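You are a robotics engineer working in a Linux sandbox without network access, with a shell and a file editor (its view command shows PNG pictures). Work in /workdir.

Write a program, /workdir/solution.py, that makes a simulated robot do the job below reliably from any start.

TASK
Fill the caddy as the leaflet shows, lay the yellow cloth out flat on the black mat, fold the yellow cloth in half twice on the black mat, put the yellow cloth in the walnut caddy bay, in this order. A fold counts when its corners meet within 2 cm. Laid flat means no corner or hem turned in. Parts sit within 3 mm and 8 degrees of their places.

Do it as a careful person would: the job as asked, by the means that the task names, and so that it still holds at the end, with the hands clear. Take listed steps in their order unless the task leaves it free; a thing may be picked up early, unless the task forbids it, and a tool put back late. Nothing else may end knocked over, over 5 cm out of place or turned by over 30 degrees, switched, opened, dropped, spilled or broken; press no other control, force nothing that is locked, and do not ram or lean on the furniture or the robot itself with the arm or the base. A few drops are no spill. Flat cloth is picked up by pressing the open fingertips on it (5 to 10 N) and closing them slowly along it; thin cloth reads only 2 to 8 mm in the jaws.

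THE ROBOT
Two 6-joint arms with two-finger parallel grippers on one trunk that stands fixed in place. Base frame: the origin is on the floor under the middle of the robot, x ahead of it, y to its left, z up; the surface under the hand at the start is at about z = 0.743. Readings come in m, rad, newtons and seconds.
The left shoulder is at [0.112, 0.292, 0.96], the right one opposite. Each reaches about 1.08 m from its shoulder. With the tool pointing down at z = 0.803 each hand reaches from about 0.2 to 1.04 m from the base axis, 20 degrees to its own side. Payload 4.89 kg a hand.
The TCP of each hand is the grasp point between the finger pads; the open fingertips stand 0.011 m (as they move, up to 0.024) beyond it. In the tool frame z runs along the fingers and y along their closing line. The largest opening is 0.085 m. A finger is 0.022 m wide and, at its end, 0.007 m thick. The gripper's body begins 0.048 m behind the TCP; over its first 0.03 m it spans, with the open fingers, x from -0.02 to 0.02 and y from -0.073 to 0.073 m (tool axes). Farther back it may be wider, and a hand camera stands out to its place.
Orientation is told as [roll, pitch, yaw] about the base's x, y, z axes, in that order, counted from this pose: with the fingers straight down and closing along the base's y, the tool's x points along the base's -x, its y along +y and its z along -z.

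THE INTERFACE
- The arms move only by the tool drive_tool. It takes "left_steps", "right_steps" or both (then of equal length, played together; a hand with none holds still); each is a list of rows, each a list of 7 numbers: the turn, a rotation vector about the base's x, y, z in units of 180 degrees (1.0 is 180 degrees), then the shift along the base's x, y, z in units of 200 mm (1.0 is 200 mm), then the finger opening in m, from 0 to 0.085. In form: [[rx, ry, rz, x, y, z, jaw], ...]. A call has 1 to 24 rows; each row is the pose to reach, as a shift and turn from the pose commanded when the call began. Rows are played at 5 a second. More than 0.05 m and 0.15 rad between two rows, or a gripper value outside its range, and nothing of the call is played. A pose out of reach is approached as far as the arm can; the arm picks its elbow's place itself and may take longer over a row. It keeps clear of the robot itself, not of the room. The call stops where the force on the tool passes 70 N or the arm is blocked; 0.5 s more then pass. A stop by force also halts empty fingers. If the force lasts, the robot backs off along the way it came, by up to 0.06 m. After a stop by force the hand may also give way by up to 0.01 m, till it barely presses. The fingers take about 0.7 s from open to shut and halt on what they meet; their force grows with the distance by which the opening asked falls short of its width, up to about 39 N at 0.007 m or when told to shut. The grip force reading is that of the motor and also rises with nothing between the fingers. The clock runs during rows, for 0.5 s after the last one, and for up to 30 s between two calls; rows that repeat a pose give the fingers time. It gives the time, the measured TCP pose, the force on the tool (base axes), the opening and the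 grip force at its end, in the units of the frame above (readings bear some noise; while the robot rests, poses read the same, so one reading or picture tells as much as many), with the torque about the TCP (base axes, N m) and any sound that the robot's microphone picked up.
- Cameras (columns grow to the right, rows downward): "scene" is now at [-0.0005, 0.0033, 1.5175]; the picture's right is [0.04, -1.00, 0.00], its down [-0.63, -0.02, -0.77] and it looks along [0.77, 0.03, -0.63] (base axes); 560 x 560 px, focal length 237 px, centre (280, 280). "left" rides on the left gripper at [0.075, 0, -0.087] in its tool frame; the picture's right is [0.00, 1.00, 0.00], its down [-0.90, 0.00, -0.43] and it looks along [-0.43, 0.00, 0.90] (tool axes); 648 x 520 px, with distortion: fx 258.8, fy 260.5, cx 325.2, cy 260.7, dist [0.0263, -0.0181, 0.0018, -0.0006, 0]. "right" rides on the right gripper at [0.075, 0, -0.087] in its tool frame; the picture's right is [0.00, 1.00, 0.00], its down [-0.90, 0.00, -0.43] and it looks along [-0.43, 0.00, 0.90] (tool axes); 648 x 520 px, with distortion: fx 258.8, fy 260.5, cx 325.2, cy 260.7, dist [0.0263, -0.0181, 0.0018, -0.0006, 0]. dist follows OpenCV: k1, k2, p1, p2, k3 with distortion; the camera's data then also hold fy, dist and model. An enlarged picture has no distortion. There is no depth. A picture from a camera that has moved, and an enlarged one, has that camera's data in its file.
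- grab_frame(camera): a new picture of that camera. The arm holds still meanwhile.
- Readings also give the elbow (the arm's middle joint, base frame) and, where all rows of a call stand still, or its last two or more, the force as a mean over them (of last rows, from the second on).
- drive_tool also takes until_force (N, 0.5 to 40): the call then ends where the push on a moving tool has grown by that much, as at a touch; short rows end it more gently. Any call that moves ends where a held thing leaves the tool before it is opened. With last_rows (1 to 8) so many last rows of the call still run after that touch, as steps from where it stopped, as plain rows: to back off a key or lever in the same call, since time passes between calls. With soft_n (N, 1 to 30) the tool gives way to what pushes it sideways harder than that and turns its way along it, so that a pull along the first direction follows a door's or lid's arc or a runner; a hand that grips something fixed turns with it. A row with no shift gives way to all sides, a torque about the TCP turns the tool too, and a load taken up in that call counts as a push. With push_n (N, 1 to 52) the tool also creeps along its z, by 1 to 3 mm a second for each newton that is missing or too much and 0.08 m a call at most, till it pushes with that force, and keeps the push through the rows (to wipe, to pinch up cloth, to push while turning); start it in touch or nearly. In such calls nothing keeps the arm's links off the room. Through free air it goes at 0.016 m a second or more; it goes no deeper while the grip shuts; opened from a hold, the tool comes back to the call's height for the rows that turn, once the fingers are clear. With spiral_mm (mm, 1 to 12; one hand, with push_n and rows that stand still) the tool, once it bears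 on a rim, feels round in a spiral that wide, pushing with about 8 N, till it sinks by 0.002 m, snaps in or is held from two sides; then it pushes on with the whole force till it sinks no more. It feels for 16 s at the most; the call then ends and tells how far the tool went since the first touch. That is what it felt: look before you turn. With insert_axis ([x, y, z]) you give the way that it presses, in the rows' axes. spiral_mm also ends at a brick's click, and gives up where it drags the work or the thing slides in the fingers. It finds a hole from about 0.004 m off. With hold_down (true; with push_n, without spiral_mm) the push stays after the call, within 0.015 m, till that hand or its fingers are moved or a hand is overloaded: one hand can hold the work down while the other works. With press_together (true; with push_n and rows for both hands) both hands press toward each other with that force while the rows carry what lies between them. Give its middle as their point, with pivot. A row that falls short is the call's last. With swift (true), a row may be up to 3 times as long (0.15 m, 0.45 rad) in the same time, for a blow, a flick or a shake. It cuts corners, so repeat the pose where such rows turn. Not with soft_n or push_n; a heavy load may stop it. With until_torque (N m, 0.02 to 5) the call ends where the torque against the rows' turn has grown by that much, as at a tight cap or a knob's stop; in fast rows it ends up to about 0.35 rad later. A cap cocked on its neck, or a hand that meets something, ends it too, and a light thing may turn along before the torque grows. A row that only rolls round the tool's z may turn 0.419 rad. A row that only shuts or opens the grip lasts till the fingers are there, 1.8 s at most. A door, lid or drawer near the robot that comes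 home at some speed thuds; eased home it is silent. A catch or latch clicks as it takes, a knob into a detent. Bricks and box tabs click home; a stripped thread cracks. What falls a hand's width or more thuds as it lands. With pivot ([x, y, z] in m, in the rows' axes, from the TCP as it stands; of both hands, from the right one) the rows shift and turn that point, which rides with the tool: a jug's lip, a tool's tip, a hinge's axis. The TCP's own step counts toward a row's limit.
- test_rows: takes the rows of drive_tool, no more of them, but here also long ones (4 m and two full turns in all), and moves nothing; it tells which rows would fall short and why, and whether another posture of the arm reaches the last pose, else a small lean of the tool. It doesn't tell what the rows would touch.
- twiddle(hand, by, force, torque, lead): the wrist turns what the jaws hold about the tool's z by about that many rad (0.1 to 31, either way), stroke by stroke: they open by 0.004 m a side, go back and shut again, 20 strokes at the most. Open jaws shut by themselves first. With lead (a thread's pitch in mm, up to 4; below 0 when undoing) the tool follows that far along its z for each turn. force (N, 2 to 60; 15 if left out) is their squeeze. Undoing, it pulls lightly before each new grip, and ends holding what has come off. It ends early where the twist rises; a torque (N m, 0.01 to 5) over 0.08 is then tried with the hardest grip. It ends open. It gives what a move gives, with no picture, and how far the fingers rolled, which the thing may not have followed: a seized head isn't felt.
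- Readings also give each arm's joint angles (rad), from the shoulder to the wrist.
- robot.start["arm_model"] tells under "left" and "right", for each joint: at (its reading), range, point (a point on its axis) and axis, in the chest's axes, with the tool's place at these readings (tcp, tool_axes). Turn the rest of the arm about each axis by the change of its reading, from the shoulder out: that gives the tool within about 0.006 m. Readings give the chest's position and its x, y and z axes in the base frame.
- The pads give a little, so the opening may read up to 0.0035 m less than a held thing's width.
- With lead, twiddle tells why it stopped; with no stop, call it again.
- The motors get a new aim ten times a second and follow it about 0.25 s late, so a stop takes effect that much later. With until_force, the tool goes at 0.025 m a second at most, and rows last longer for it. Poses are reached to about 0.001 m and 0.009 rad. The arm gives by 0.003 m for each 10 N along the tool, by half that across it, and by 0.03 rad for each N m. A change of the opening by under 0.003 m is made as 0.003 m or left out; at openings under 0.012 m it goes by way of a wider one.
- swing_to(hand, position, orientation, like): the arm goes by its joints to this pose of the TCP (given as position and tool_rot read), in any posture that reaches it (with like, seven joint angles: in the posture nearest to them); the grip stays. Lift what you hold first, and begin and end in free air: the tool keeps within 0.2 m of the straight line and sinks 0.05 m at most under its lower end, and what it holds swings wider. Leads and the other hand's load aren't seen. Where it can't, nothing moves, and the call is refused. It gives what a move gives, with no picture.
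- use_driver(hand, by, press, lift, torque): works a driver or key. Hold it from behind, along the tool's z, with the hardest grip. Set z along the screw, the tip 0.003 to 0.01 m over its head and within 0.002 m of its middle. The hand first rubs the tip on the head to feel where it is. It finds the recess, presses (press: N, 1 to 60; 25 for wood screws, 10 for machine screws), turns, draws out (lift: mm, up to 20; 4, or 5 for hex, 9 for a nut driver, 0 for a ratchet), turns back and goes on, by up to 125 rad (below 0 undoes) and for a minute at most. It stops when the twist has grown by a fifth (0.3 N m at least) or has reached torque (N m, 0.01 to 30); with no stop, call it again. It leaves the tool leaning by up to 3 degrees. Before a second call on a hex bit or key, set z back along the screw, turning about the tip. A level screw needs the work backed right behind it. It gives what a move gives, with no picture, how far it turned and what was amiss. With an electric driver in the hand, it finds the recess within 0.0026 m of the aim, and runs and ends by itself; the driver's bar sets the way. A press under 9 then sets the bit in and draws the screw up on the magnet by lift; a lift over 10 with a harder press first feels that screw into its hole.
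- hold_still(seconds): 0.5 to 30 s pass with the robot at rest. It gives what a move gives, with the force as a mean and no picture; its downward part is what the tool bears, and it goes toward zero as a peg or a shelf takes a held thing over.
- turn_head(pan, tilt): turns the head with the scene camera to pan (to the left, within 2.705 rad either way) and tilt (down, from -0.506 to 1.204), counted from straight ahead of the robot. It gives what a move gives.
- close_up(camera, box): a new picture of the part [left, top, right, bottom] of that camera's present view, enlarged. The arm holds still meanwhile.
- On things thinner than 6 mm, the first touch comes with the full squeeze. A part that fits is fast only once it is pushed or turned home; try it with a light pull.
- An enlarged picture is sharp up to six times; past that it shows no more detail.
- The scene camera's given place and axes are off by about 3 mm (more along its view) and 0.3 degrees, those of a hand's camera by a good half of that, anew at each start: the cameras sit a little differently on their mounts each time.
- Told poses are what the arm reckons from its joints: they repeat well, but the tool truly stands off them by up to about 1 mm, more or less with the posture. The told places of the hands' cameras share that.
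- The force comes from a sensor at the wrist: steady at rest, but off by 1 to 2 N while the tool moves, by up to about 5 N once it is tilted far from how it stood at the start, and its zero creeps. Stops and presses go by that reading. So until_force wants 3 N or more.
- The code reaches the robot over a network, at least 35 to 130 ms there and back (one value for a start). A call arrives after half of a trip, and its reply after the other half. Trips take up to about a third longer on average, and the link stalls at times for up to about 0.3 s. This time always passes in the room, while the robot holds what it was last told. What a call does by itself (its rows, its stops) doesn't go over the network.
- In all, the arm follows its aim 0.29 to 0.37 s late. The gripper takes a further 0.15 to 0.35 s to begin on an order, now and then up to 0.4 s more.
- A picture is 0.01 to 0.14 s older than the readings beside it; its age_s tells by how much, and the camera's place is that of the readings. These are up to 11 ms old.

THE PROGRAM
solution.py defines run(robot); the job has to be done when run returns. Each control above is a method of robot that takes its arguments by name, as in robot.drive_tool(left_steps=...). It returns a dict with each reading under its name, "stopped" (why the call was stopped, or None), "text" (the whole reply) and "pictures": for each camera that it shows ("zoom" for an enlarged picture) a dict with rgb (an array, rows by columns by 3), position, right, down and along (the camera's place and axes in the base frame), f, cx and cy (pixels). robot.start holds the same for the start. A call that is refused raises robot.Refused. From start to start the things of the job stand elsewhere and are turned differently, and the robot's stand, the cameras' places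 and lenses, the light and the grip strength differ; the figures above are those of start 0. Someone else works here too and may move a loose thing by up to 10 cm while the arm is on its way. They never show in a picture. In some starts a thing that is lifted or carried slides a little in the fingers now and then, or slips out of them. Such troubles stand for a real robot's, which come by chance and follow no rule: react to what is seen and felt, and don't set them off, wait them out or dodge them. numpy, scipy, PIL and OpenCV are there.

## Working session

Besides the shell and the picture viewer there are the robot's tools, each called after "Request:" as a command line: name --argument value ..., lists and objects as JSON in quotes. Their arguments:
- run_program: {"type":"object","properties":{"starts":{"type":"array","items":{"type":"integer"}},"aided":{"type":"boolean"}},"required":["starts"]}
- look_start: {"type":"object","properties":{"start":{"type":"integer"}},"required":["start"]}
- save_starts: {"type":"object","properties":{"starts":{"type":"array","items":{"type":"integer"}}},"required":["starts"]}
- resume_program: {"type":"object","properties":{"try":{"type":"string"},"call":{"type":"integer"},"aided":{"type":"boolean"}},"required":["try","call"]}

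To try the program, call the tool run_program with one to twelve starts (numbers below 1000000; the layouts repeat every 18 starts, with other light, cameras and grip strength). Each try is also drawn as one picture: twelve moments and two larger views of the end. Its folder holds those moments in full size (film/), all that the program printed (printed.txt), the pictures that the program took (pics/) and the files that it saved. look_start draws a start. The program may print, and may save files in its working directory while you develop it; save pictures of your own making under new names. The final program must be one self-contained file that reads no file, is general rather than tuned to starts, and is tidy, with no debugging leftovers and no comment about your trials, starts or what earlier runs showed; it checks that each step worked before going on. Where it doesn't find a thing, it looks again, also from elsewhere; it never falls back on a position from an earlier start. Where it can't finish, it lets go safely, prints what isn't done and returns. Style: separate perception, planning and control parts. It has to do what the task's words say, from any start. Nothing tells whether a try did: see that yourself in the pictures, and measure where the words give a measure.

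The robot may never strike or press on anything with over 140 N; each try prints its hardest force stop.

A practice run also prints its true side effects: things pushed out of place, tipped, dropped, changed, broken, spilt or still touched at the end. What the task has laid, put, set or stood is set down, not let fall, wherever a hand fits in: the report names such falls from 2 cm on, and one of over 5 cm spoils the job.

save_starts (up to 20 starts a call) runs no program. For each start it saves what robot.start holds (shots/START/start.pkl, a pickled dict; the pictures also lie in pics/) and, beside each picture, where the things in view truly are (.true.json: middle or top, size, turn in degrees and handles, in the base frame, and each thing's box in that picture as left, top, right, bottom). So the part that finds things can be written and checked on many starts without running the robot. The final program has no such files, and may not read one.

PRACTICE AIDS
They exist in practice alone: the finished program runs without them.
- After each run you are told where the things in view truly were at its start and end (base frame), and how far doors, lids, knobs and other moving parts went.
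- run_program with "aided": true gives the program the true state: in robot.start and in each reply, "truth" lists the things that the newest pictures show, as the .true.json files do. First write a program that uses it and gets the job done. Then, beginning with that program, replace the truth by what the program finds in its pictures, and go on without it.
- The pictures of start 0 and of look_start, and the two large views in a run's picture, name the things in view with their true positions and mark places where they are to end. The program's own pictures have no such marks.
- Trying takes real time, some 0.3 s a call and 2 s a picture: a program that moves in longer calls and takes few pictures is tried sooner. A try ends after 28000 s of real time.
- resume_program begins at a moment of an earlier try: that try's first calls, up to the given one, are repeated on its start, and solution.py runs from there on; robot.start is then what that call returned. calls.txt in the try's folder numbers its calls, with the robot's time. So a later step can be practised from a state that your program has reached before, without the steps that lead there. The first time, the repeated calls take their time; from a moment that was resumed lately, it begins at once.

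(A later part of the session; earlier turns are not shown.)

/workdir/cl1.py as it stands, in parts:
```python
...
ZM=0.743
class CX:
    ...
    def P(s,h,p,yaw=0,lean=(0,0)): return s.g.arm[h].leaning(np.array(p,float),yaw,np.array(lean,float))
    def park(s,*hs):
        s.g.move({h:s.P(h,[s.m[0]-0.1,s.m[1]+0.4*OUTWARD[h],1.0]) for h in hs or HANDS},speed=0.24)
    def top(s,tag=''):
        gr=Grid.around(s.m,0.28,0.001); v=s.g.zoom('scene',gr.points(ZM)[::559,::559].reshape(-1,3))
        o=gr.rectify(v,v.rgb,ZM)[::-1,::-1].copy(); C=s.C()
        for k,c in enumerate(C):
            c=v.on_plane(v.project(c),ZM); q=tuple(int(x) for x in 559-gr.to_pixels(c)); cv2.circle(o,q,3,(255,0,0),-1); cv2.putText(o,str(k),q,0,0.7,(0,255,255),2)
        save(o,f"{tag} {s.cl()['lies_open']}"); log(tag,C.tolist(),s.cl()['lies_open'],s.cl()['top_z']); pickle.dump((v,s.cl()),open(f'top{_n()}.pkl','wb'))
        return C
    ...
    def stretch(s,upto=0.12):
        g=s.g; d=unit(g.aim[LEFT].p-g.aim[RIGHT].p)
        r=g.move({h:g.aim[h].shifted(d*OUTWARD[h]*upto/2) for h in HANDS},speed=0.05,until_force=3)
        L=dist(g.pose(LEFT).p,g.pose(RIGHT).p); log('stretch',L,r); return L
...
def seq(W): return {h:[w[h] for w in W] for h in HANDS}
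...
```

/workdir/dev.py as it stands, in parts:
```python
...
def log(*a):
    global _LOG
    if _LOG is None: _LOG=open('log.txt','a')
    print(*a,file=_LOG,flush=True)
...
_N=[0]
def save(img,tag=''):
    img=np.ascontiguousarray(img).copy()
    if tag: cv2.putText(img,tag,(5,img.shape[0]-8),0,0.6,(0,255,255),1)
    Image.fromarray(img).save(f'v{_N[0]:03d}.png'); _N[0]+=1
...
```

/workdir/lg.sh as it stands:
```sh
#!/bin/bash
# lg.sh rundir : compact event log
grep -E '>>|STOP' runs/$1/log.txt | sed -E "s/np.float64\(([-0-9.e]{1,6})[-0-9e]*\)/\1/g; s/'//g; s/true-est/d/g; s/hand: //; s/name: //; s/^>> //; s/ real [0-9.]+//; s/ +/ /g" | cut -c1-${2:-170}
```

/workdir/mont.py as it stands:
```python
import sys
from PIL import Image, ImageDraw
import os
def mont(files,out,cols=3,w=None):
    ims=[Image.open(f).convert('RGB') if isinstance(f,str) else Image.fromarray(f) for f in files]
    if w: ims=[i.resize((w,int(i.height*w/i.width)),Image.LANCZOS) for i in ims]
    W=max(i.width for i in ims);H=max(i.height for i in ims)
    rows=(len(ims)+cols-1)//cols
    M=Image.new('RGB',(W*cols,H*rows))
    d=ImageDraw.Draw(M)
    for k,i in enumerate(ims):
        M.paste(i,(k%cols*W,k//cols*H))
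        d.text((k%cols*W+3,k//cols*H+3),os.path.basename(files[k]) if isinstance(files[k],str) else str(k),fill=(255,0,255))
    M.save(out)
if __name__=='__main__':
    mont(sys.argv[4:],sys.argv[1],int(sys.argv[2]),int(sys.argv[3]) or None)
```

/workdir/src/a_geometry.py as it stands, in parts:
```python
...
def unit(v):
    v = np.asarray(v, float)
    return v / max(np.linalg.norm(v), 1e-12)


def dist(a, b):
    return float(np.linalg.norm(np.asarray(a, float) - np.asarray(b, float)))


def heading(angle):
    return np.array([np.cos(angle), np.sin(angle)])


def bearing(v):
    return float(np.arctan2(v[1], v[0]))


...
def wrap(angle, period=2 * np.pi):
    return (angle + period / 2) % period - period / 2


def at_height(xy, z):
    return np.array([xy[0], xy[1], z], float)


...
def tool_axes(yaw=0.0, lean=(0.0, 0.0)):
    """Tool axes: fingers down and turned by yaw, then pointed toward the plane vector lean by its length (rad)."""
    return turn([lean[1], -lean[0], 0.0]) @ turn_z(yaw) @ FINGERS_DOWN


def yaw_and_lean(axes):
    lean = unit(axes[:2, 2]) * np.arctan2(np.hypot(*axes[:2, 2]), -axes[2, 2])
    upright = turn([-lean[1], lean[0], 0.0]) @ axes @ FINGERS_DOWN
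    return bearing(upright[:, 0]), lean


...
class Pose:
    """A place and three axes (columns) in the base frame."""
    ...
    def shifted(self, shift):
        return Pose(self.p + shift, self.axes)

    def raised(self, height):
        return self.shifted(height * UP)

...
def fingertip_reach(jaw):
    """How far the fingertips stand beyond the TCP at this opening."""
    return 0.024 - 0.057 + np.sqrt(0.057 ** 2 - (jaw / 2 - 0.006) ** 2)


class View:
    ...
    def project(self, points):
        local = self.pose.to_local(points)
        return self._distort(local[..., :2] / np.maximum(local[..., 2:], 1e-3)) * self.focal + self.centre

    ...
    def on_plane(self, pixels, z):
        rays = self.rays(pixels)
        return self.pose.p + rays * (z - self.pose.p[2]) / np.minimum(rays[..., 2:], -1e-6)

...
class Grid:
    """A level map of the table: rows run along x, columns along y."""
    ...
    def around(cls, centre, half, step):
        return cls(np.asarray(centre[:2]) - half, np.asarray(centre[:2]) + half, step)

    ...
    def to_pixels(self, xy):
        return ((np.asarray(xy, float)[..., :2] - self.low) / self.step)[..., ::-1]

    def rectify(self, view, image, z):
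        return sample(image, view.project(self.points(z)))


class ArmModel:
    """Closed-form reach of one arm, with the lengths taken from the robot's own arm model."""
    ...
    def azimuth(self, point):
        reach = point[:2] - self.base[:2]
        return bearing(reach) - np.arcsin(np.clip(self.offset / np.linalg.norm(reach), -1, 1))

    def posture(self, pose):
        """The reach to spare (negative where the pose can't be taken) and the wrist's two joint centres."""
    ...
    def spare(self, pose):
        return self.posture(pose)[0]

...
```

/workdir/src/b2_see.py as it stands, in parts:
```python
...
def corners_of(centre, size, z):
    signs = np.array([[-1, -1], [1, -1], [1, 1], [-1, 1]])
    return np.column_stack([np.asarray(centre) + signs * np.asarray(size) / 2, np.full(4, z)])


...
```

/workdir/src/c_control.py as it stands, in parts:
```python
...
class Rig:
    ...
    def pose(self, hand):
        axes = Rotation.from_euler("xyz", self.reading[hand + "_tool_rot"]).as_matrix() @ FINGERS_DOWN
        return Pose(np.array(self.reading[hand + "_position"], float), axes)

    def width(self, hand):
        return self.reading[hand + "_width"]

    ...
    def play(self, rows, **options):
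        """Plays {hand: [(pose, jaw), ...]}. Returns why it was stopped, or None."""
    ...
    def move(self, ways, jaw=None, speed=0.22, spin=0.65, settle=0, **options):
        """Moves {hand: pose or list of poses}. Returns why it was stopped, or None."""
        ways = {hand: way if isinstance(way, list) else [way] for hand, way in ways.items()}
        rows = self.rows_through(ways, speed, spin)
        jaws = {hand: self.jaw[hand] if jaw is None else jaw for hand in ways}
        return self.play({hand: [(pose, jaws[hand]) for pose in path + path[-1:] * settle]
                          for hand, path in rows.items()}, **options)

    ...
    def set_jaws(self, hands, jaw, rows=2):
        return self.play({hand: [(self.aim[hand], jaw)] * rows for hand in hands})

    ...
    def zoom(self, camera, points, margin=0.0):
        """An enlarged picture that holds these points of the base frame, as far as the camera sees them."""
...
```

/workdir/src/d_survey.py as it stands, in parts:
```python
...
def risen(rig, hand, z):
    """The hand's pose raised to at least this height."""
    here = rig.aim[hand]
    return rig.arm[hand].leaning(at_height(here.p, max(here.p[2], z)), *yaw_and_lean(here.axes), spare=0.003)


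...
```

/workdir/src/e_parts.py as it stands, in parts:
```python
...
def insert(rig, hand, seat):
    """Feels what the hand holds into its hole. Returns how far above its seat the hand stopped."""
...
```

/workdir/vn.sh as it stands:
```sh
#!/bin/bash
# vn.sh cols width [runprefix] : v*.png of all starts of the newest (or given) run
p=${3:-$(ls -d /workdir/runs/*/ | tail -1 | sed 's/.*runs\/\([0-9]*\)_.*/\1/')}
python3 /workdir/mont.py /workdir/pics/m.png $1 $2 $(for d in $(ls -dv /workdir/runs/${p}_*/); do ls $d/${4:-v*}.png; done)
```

Request:
resume_program --try "007_start5" --call 19 --aided true

```text
start 5: the program ran to its end; ended at 62 s after 12 calls; force stops 0; side effects: none; picture: runs/014_start5/film.png
truly, at the start (base frame, m): table oil bottle middle [0.877, 0.402, 0.784], turned 103.0 degrees; wood soap bottle middle [0.802, 0.225, 0.78], turned 101.0 degrees; touch up pen middle [0.813, 0.385, 0.792], turned -90.0 degrees; cork block middle [0.773, 0.515, 0.763], turned -38.0 degrees; wax tin middle [0.672, 0.198, 0.758], turned 164.0 degrees; wax applicator middle [0.784, 0.453, 0.765], turned 18.0 degrees; filler stick middle [0.97, 0.258, 0.766], turned -90.0 degrees; filler stick middle [0.614, 0.299, 0.766], turned -9.0 degrees; filler stick middle [0.726, 0.291, 0.766], turned 147.0 degrees; yellow cloth middle [0.53, 0.382, 0.759], its own corners [[0.479, 0.387, 0.741], [0.525, 0.284, 0.741], [0.463, 0.333, 0.741], [0.551, 0.496, 0.741]], 24% lying open; black mat top [0.662, -0.035, 0.743], turned -90.0 degrees; walnut caddy bay top [0.601, -0.355, 0.746], turned -90.0 degrees; pen holder middle [0.747, 0.385, 0.752], turned -90.0 degrees
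truly, at the end (base frame, m): table oil bottle middle [0.877, 0.402, 0.784], turned 103.0 degrees; wood soap bottle middle [0.802, 0.225, 0.78], turned 101.0 degrees; touch up pen middle [0.813, 0.385, 0.792], turned -90.0 degrees; cork block middle [0.773, 0.515, 0.763], turned -38.0 degrees; wax tin middle [0.672, 0.198, 0.758], turned 164.0 degrees; wax applicator middle [0.784, 0.453, 0.765], turned 18.0 degrees; filler stick middle [0.97, 0.258, 0.766], turned -90.0 degrees; filler stick middle [0.614, 0.299, 0.766], turned -9.0 degrees; filler stick middle [0.726, 0.291, 0.766], turned 147.0 degrees; yellow cloth middle [0.561, 0.002, 0.752], its own corners [[0.732, -0.001, 0.744], [0.519, -0.158, 0.744], [0.589, 0.025, 0.744], [0.532, 0.1, 0.744]], 57% lying open; black mat top [0.662, -0.035, 0.743], turned -90.0 degrees; walnut caddy bay top [0.601, -0.355, 0.746], turned -90.0 degrees; walnut caddy middle [0.657, -0.355, 0.757], turned -90.0 degrees; pen holder middle [0.747, 0.385, 0.752], turned -90.0 degrees
```

```bash
cd /workdir; python3 mont.py pics/m.png 2 648 runs/014_start5/v000.png runs/014_start5/v003.png
```

```text
(no output)
```

View /workdir/pics/m.png

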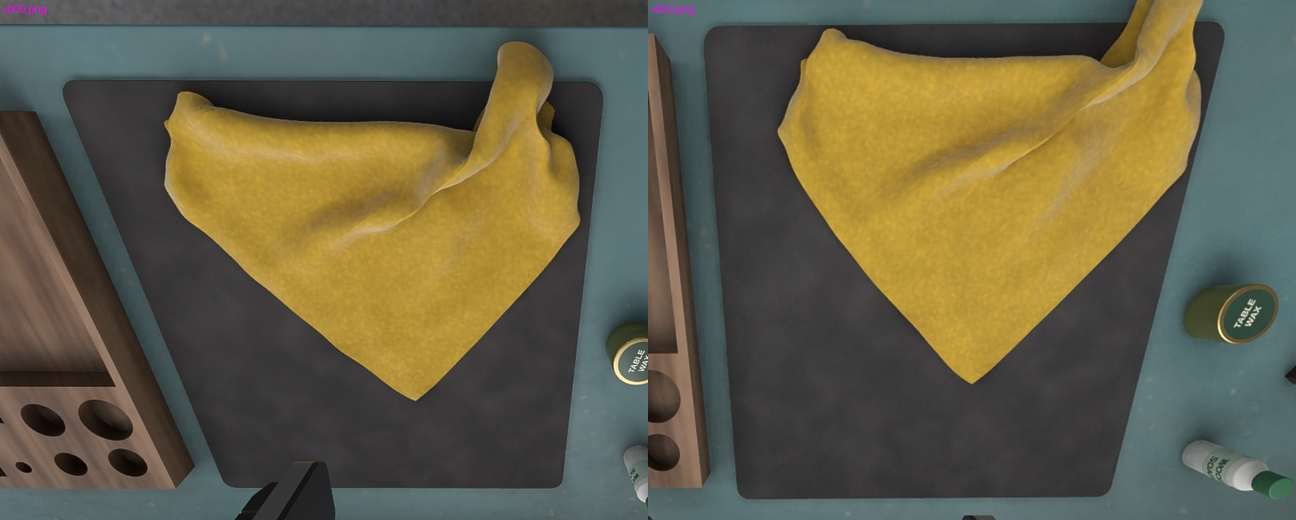

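```bash
cd /workdir; cat > t_st.py <<'E'
from dev import *
V,cl,m=pickle.load(open(sys.argv[1],'rb'))
def texture(v):
    g=np.log(v.rgb[...,:2].mean(2,dtype=np.float32)+8)
    d=cv2.GaussianBlur(g,(0,0),0.7)-cv2.GaussianBlur(g,(0,0),2.5)
    return d/np.sqrt(cv2.GaussianBlur(d*d,(0,0),3)+1e-5)
def sweep(views,grid,zs,win=5):
    T=[texture(v) for v in views]; S=[]
    for z in zs:
        R=[grid.rectify(v,t,z) for v,t in zip(views,T)]
        s=0
        prs=list(itertools.combinations(R,2))
        for a,b in prs:
            f=lambda x:cv2.GaussianBlur(x,(0,0),win)
            s=s+f(a*b)/np.sqrt(f(a*a)*f(b*b)+1e-4)
        S.append(s/len(prs))
    S=np.array(S); return S
grid=Grid.around(m,0.22,0.001); zs=np.arange(0.737,0.80,0.001)
ims=[]
for sel in ((0,2),(1,3),(0,1,2,3)):
    t=time.time(); S=sweep([V[i] for i in sel],grid,zs); H=zs[S.argmax(0)]; C=S.max(0); print(time.time()-t)
    im=cv2.applyColorMap(np.clip((H-0.74)/0.03*255,0,255).astype(np.uint8),cv2.COLORMAP_TURBO)[...,::-1]
    ims+=[im[::-1,::-1],np.dstack([np.clip(C*255,0,255).astype(np.uint8)]*3)[::-1,::-1]]
from mont import mont
mont([np.ascontiguousarray(i) for i in ims[::2]+ims[1::2]],'pics/m.png',3)
E
python3 t_st.py runs/014_start5/stereo.pkl
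```

```text
2.5503880977630615
2.7292940616607666
6.710157871246338
```

View /workdir/pics/m.png

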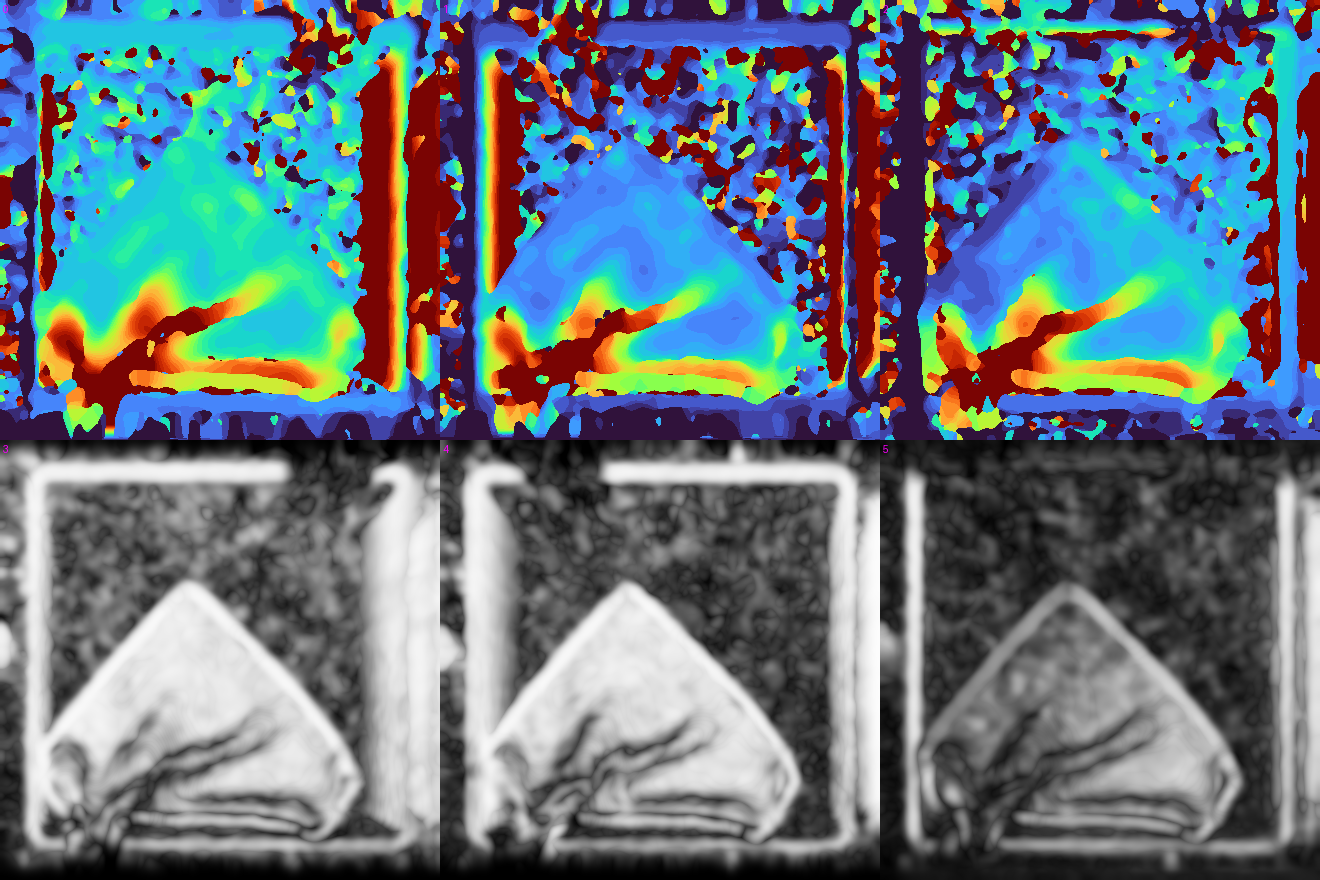

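```bash
cd /workdir
python3 mont.py pics/m.png 5 300 $(for k in 0 1 2 3; do for s in 0 3 5 7 12; do echo runs/007_start$s/v00$k.png; done; done)
```

```text
(no output)
```

View /workdir/pics/m.png

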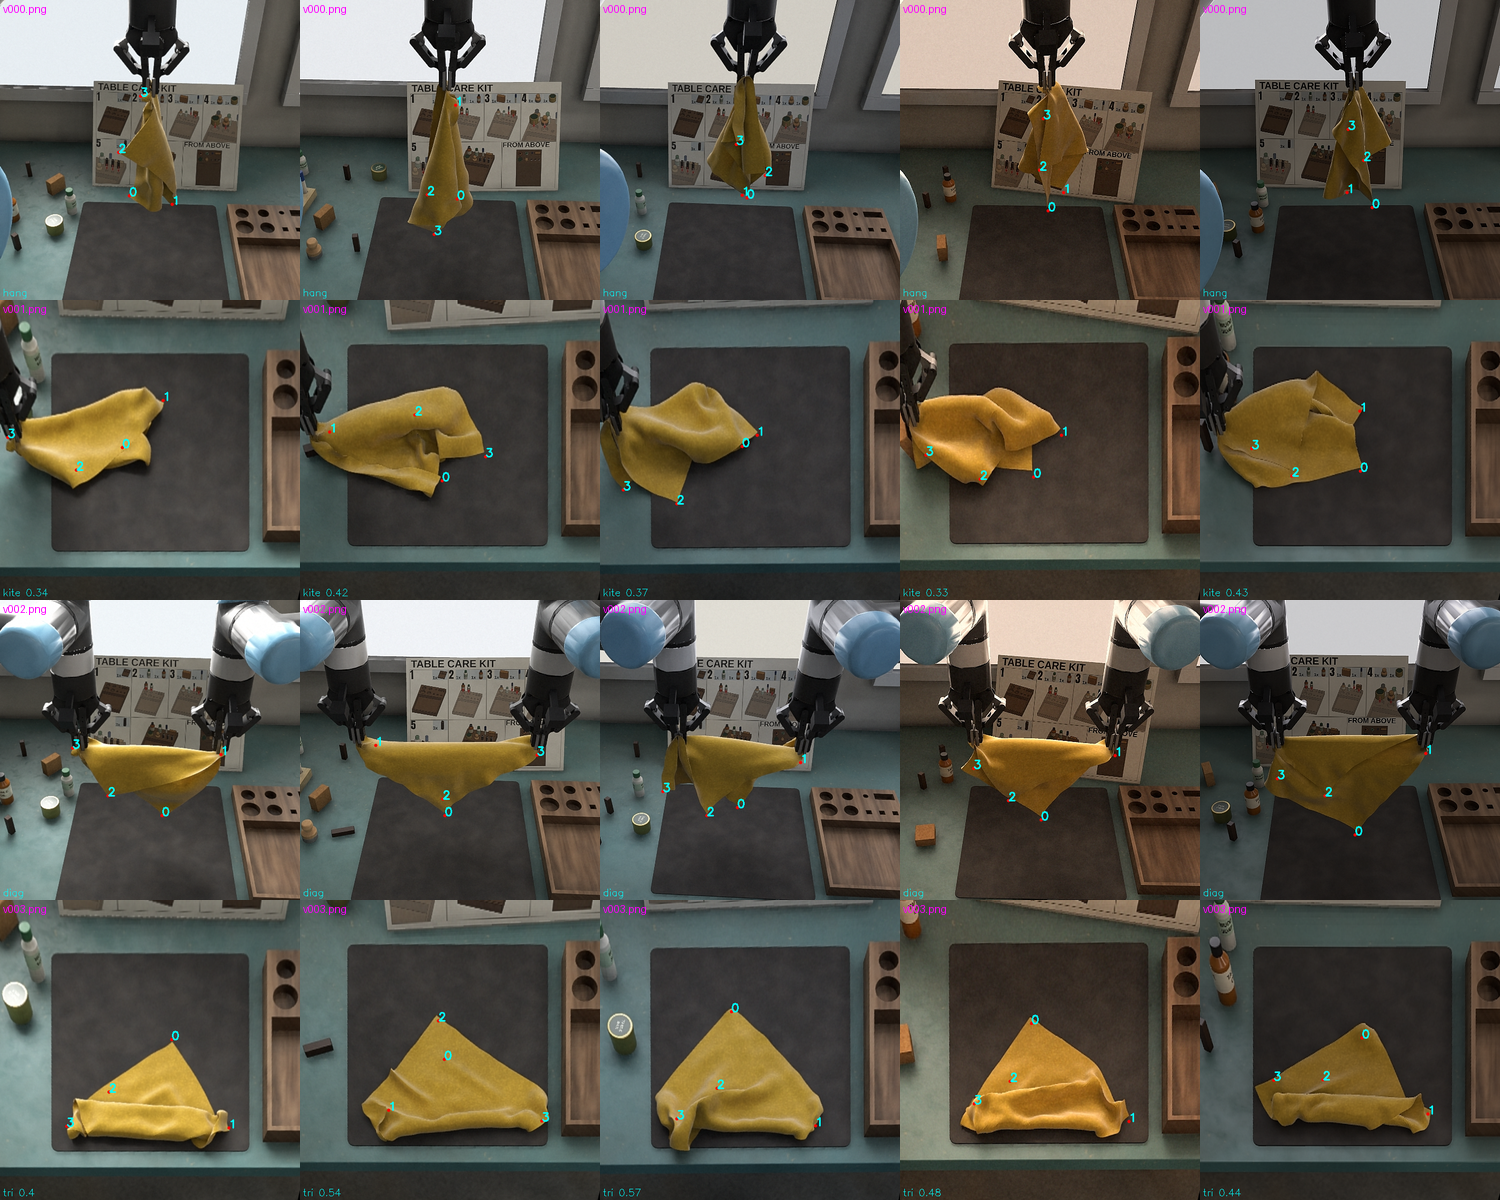

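```bash
cd /workdir; cut -c1-110 runs/007_start12/calls.txt | head -14; grep kite runs/007_start12/log.txt
cat > cl2.py <<'E'
from cl1 import *
class C2(CX):
    def __init__(s,robot):
        super().__init__(robot); s.held={}
    def pose_for(s,h,spot,inward,w,z=ZM,prefer=None,lean=0.0):
        """closing along inward; lean only about the closing line"""
        arm=s.g.arm[h]; best=None
        for yaw in (bearing(inward)+np.pi/2,bearing(inward)-np.pi/2):
            side=heading(yaw); side=side*np.sign(side@heading(arm.azimuth(at_height(spot,z))))
            for t in np.arange(0,0.8,0.05):
                ax=tool_axes(yaw,side*t+lean); q=Pose(at_height(spot,z+0.011*np.sin(t))-ax[:,2]*fingertip_reach(w),ax)
                if arm.spare(q)>0.006:
                    c=t+0.1*abs(wrap(yaw-(prefer if prefer is not None else -OUTWARD[h]*np.pi/2)))
                    if best is None or c<best[0]: best=(c,q)
                    break
        return best[1]
    def grab(s,T,w=0.04,N=7,rows=6,high=0.1):
        g=s.g
        g.move({h:[risen(g,h,q.p[2]+high),q.raised(high),q.raised(0.02)] for h,q in T.items()},jaw=w)
        for h,q in T.items():
            g.move({h:q.raised(-0.012)},speed=0.025,until_force=4)
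            a=g.aim[h]
            g.play({h:[(a,w)]*2+[(a,x) for x in np.linspace(w,0,rows+1)[1:]]+[(a,0)]*2},push_n=N)
            log('>> grab',h,g.width(h),g.pose(h).p-q.p)
    def pinch2(s,tg,w=0.04,**k):
        T={h:s.pose_for(h,sp,inw,w,prefer=(t[0] if t else None)) for h,(sp,inw,*t) in tg.items()}
        for h,(sp,inw,*t) in tg.items(): s.held[h]=wrap(bearing(inw)-yaw_and_lean(T[h].axes)[0])
        s.grab(T,w,**k)
    def two(s,c,ang,L,z,inw,lean=(0,0)):
        """ang: bearing right->left; inw: {hand: bearing of inward direction}"""
        return {h:s.P(h,at_height(np.array(c[:2])+heading(ang)*OUTWARD[h]*L/2,z),inw[h]-s.held[h],lean) for h in HANDS}
    def inwards(s,way,spread=np.pi/4):
        """way=+1: laid away from robot (cloth trails toward -x)"""
        return {h:bearing([-way*np.cos(spread),-OUTWARD[h]*np.sin(spread)]) for h in HANDS}
    def lift2(s,way,spread=np.pi/4,z=1.07):
        g=s.g; a,b=g.aim[LEFT].p,g.aim[RIGHT].p; L=min(dist(a,b),0.24)
        g.move({h:risen(g,h,0.85) for h in HANDS})
        g.move(s.two(s.m,np.pi/2,L,z,s.inwards(way,spread)),speed=0.2)
        return s.stretch(0.2)-0.004
    def lay2(s,L,way,spread=np.pi/4,end=0.125,path=((-0.17,1.07),(-0.15,1.03),(0.0,0.88),(0.075,0.80)),speed=0.15,zend=0.772):
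        W=[s.two(s.m[:2]+[way*dx,0],np.pi/2,L,z,s.inwards(way,spread)) for dx,z in (*path,(end,zend))]
        s.g.move(seq(W),speed=speed)
    def letgo(s,*hs,w=0.04,press=None):
        g=s.g
        if press:
            for h in hs:
                g.move({h:g.aim[h].raised(-0.02)},speed=0.025,until_force=3); a=g.aim[h]
                g.play({h:[(a,x) for x in np.linspace(0,w,7)]+[(a,w)]},push_n=press)
        else: g.set_jaws(hs,w,3)
        g.move({h:g.aim[h].raised(0.08) for h in hs})
    def relief(s,tag='',h=RIGHT,park=True):
        g=s.g; m=s.m; area=corners_of(m[:2],(0.44,0.44),ZM); V=[]
        for dx in(-0.06,0.06):
            g.move({h:[risen(g,h,1.0),s.P(h,[m[0]+dx,m[1]+0.03*OUTWARD[h],1.06],0,(0.1 if dx<0 else -0.05,0))]},settle=2)
            V.append(g.zoom(h,area))
        pickle.dump((V,s.cl(),m),open(f'rel{dev._N[0]}.pkl','wb'))
        v=V[0]; gr=Grid.around(m,0.24,0.001); o=gr.rectify(v,v.rgb,ZM)[::-1,::-1].copy()
        for k,c in enumerate(s.C()):
            q=tuple(int(x) for x in 479-gr.to_pixels(v.on_plane(v.project(c),ZM))); cv2.circle(o,q,2,(255,0,0),-1); cv2.putText(o,str(k),q,0,0.6,(0,255,255),1)
        save(o,f"{tag} {s.cl()['lies_open']}"); log('>>',tag,s.C().tolist(),s.cl()['lies_open'],s.cl()['top_z'])
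        return s.C()
E
cat > solution.py <<'E'
import sys,os
sys.path.insert(0,'/workdir')
from cl2 import *
def run(robot):
    x=C2(robot); g=x.g; m=x.m
    C=x.top('kite')
    x.letgo(LEFT); x.park(LEFT)
    d=heading(np.radians(50))
    x.pinch2({RIGHT:(C[0,:2]+0.035*d,d)})
    g.move({RIGHT:[g.aim[RIGHT].raised(0.02),g.aim[RIGHT].shifted(np.array([-0.06,-0.07,0.02]))]})
    C=x.top('drag')
    d=heading(np.radians(85))
    x.pinch2({LEFT:(C[1,:2]+0.035*d,d)})
    L=x.lift2(-1); x.side([m[0],m[1],0.95],0.25,'hang')
    x.lay2(L,-1); x.letgo(*HANDS); x.park(LEFT); C=x.relief('lay1')
    a,b=sorted((2,3),key=lambda k:-C[k,1]); c=C.mean(0)
    x.pinch2({h:(C[k,:2]+0.035*unit((c-C[k])[:2]),unit((c-C[k])[:2])) for h,k in((LEFT,a),(RIGHT,b))})
    L=x.lift2(1); x.side([m[0],m[1],0.95],0.25,'hang')
    x.lay2(L,1); x.letgo(*HANDS); x.park(LEFT); C=x.relief('lay2')
E
```

```text
1 2.1 s drive_tool
2 4.1 s drive_tool
3 5.8 s drive_tool
4 14.6 s drive_tool
5 19.5 s drive_tool
6 19.6 s close_up
7 25.2 s drive_tool
8 25.3 s close_up
9 29.1 s drive_tool
10 30.8 s drive_tool
11 35.4 s drive_tool
12 38.5 s drive_tool
13 41.0 s drive_tool
14 41.1 s close_up
kite [[0.671, -0.055, 0.744], [0.778, -0.054, 0.748], [0.661, 0.072, 0.745], [0.713, 0.147, 0.744]] 0.43 0.789
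```

Request:
resume_program --try "007_start12" --call 8 --aided true

```text
start 12: the program ran to its end; ended at 129 s after 48 calls; force stops 1, the hardest at 99 N; side effects: none; picture: runs/015_start12/film.png
truly, at the start (base frame, m): table oil bottle middle [0.805, 0.197, 0.784], turned -91.0 degrees; wood soap bottle middle [0.905, 0.195, 0.78], turned -155.0 degrees; touch up pen middle [0.852, 0.377, 0.792], turned -91.0 degrees; cork block middle [0.924, 0.332, 0.763], turned -157.0 degrees; wax tin middle [0.781, 0.27, 0.758], turned 74.0 degrees; wax applicator middle [0.671, 0.489, 0.765], turned -142.0 degrees; filler stick middle [0.835, 0.448, 0.766], turned 106.0 degrees; filler stick middle [0.709, 0.232, 0.766], turned -29.0 degrees; filler stick middle [0.917, 0.45, 0.766], turned -126.0 degrees; yellow cloth middle [0.592, 0.326, 0.764], its own corners [[0.543, 0.312, 0.741], [0.604, 0.239, 0.741], [0.543, 0.299, 0.781], [0.61, 0.454, 0.741]], 20% lying open; black mat top [0.712, -0.035, 0.743], turned -90.0 degrees; walnut caddy bay top [0.651, -0.355, 0.746], turned -90.0 degrees; pen holder middle [0.786, 0.379, 0.752], turned -91.0 degrees; walnut caddy middle [0.707, -0.355, 0.757], turned -90.0 degrees
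truly, at the end (base frame, m): table oil bottle middle [0.805, 0.197, 0.784], turned -91.0 degrees; wood soap bottle middle [0.905, 0.195, 0.78], turned -155.0 degrees; touch up pen middle [0.852, 0.377, 0.792], turned -91.0 degrees; cork block middle [0.924, 0.332, 0.763], turned -157.0 degrees; wax tin middle [0.781, 0.27, 0.758], turned 74.0 degrees; wax applicator middle [0.671, 0.489, 0.765], turned -142.0 degrees; filler stick middle [0.835, 0.448, 0.766], turned 106.0 degrees; filler stick middle [0.726, 0.262, 0.746], turned -28.0 degrees; filler stick middle [0.917, 0.45, 0.766], turned -126.0 degrees; yellow cloth middle [0.714, 0.128, 0.753], its own corners [[0.636, 0.146, 0.756], [0.545, 0.17, 0.752], [0.692, 0.133, 0.745], [0.787, 0.094, 0.744]], 47% lying open; black mat top [0.712, -0.035, 0.743], turned -90.0 degrees; walnut caddy bay top [0.651, -0.355, 0.746], turned -90.0 degrees; pen holder middle [0.786, 0.379, 0.752], turned -91.0 degrees; leaflet middle [1.071, 0.009, 0.873], turned -92.0 degrees; walnut caddy middle [0.707, -0.355, 0.757], turned -90.0 degrees
```

```bash
cd /workdir; r=$(ls runs | tail -1); ./lg.sh $r; ./vn.sh 3 420
```

```text
#6 drive_tool t=40.2 {until_force: 4} | right n=7 [0.6932, -0.0278, 0.7673] [-0.001, -0.002, 2.444] w=0.04 g=0.2 F=[-1.0, -0.1, 1.9] STOP stopped in row 6 (right hand): t
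grab right 0.0 [ 0.0003 -0.0004 0.0031]
#8 drive_tool t=46.1 {} | right n=4 [0.662, -0.0645, 0.7852] [-0.002, 0.004, 2.445] w=0.0 g=25.1 F=[-0.1, 0.3, 0.0] STOP stopped in row 3 (right hand): the held thing lef
#11 drive_tool t=51.7 {until_force: 4} | left n=7 [0.7807, -0.0201, 0.7726] [-0.002, 0.009, -0.085] w=0.04 g=0.1 F=[1.0, 0.8, 0.4] STOP stopped in row 5 (left hand): the 
grab left 0.0014 [ 0. -0.0003 0.0033]
#14 drive_tool t=60.0 {} | left n=18 [0.7717, 0.028, 0.9213] [0.036, 0.227, -0.818] w=0.0011 g=31.4 F=[-1.1, -4.9, -0.4] | right n=18 [0.6888, -0.0888, 0.9514] [0.087, 0.
#15 drive_tool t=60.6 {until_force: 3} | left n=10 [0.7687, 0.0205, 0.9253] [0.021, 0.19, -0.852] w=0.0011 g=30.6 F=[0.8, 0.4, -0.5] | right n=10 [0.6881, -0.0887, 0.9525
lay1 [[0.82, 0.086, 0.748], [0.607, 0.019, 0.744], [0.794, 0.007, 0.769], [0.857, 0.118, 0.744]] 0.38 0.782
#27 drive_tool t=87.7 {} | left n=12 [0.7956, 0.1387, 0.8854] [-0.007, -0.002, -0.82] w=0.0403 g=0.1 F=[0.9, 0.6, -1.2] | right n=12 [0.7782, 0.0225, 0.897] [0.01, 0.017,
#29 drive_tool t=94.8 {until_force: 4} | left n=5 [0.8244, 0.1051, 0.7674] [-0.002, 0.014, -0.941] w=0.0403 g=0.4 F=[-0.3, 1.0, 1.4] STOP stopped in row 5 (left hand): th
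grab left 0.0022 [-0.0024 0.0075 0.0031]
grab right 0.0 [-0.0017 -0.0142 0.1005]
lay2 [[0.636, 0.146, 0.756], [0.545, 0.17, 0.752], [0.692, 0.133, 0.745], [0.787, 0.094, 0.744]] 0.47 0.779
```

View /workdir/pics/m.png

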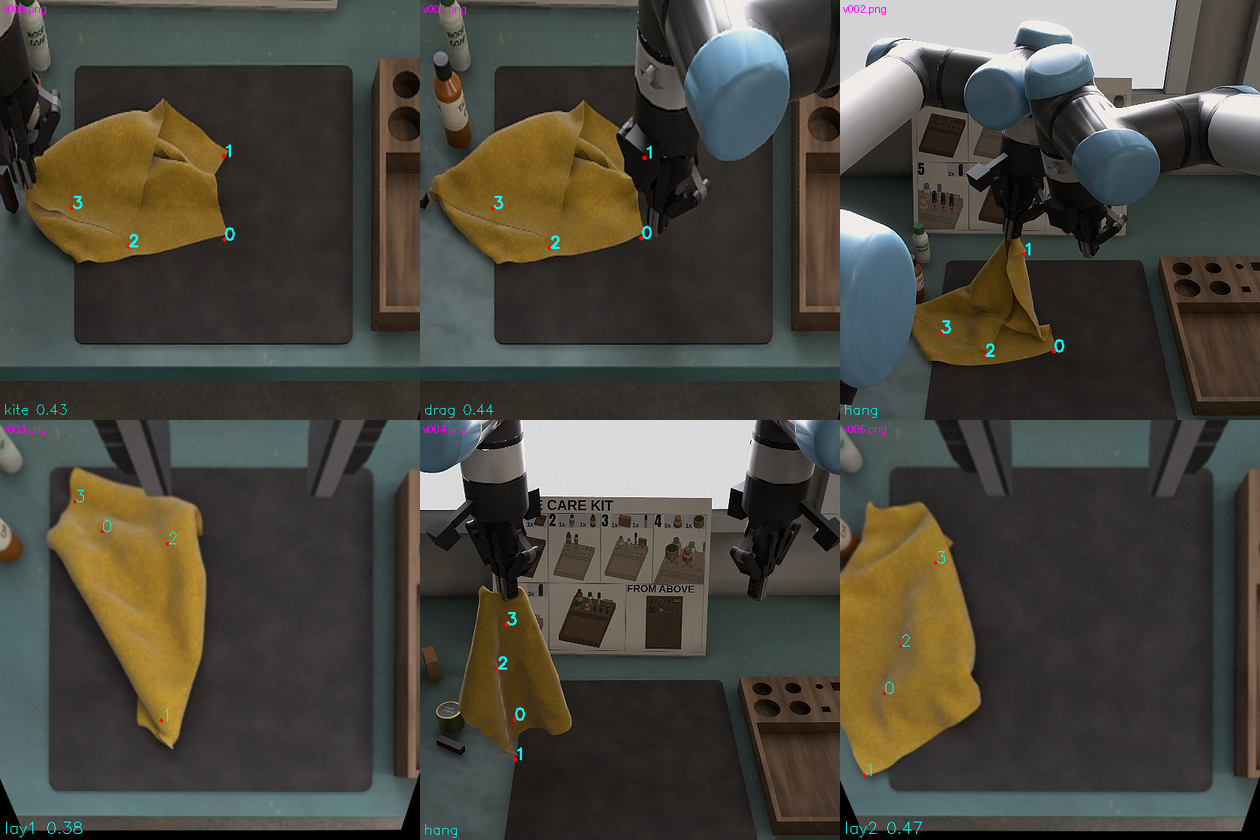

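```bash
cd /workdir; cat > t_arm.py <<'E'
from dev import *
st=pickle.load(open('shots/0/start.pkl','rb'))
ch=np.array(st['chest position'])
for h in HANDS:
    m=st['arm_model'][h]
    print(h); 
    for k in range(7): print(k,m['at'][k],m['range'][k],np.array(m['point'][k])+ch,m['axis'][k])
    print(np.array(m['tcp'])+ch, st[h+'_elbow'])
    a=ArmModel(m,ch); print(a.__dict__)
    print(a.posture(Pose(np.array(st[h+'_position']),FINGERS_DOWN)))
E
python3 t_arm.py; grep -E "^#(14|27) " runs/015_start12/log.txt | cut -c1-600; ls runs/015_start12/film
```

```text
left
0 -0.38956 [-2.96706, 2.96706] [0.0599 0.4199 0.9599] [0.0, 0.0, -1.0]
1 -0.12846 [-1.65806, 1.95477] [0.1123 0.2922 0.9599] [-0.3797, 0.9251, 0.0]
2 0.0 [0.0, 0.0] [0.1123 0.2922 0.9599] [0.0, 0.0, 0.0]
3 1.96576 [0.03491, 2.86234] [0.0122 0.3927 1.3814] [-0.3797, 0.9251, 0.0]
4 1.83731 [-1.15192, 4.76475] [0.362  0.5363 1.2782] [0.3797, -0.9251, 0.0]
5 1.57045 [-2.96706, 2.96706] [0.4103 0.4188 1.2782] [0.9251, 0.3797, 0.0001]
6 -0.38973 [-3.05433, 3.05433] [0.5028 0.4568 1.1782] [-0.0002, 0.0002, 1.0]
[0.5028 0.4568 1.0362] [0.012, 0.3931, 1.381]
{'base': array([0.0599, 0.4199, 0.9599]), 'upper': 0.4250015368024957, 'fore': 0.39195821124183444, 'offset': -0.13403413961091784, 'hand': 0.2420109, 'wrist': 0.09997484682410537, 'roll_limit': 3.0043300000000004}
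(np.float64(0.29425123599414993), array([0.5031, 0.4567, 1.2782]), array([0.3598, 0.5428, 1.2782]))
right
0 0.47141 [-2.96706, 2.96706] [ 0.0599 -0.4201  0.9599] [0.0, 0.0, 1.0]
1 0.35325 [-1.65806, 1.95477] [-0.0028 -0.2972  0.9599] [-0.4542, 0.8909, 0.0]
2 0.0 [0.0, 0.0] [-0.0028 -0.2972  0.9599] [0.0, 0.0, 0.0]
3 1.44391 [0.03491, 2.86234] [ 0.1877 -0.3471  1.3586] [-0.4542, 0.8909, 0.0]
4 1.79786 [-1.15192, 4.76475] [ 0.5281 -0.1736  1.2707] [0.4542, -0.8909, 0.0]
5 1.57097 [-2.96706, 2.96706] [ 0.4704 -0.0604  1.2707] [-0.8909, -0.4542, -0.0007]
6 0.47159 [-3.05433, 3.05433] [ 0.5595 -0.015   1.1707] [0.0007, 0.0001, -1.0]
[ 0.5597 -0.015   1.0287] [0.188, -0.3469, 1.3591]
{'base': array([ 0.0599, -0.4201,  0.9599]), 'upper': 0.4249540360316486, 'fore': 0.3920469595793848, 'offset': 0.1338943998737634, 'hand': 0.24206705, 'wrist': 0.10001609501148141, 'roll_limit': 3.0043300000000004}
(np.float64(0.20022243099420223), array([ 0.5596, -0.015 ,  1.2709]), array([ 0.5313, -0.1797,  1.2709]))
#14 drive_tool real 5.5 t=60.0 {} | left n=18 [0.7717, 0.028, 0.9213] [0.036, 0.227, -0.818] w=0.0011 g=31.4 F=[-1.1, -4.9, -0.4] | right n=18 [0.6888, -0.0888, 0.9514] [0.087, 0.255, 2.572] w=0.0 g=24.5 F=[1.3, 2.6, -2.7] STOP stopped in row 10 (right hand): the force on the tool passed its limit at 99 N (the readin EXTRA {'the left forearm leant on something, up to 214 N': '', 'hardest press of base, trunk or arm so far': '146 N', 'stops so far': '1, the hardest at 99 N', 'stopped in row 10 (right hand)': 'the force on the tool passed its limit at 99 N (the readings are from after the stop) 
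#27 drive_tool real 2.6 t=87.7 {} | left n=12 [0.7956, 0.1387, 0.8854] [-0.007, -0.002, -0.82] w=0.0403 g=0.1 F=[0.9, 0.6, -1.2] | right n=12 [0.7782, 0.0225, 0.897] [0.01, 0.017, 0.386] w=0.04 g=0.0 F=[1.3, -0.4, -0.4] STOP stopped in row 11 (left hand): the arm was blocked (arm near the other arm); the commanded EXTRA {'hardest press of base, trunk or arm so far': '146 N', 'stops so far': '3, the hardest at 99 N', 'stopped in row 11 (left hand)': 'the arm was blocked (arm near the other arm); the commanded pose is now the measured one'}
00_0s.png
01_15s.png
02_25s.png
03_32s.png
04_45s.png
05_56s.png
06_66s.png
07_81s.png
08_93s.png
09_105s.png
10_119s.png
11_129s.png
```

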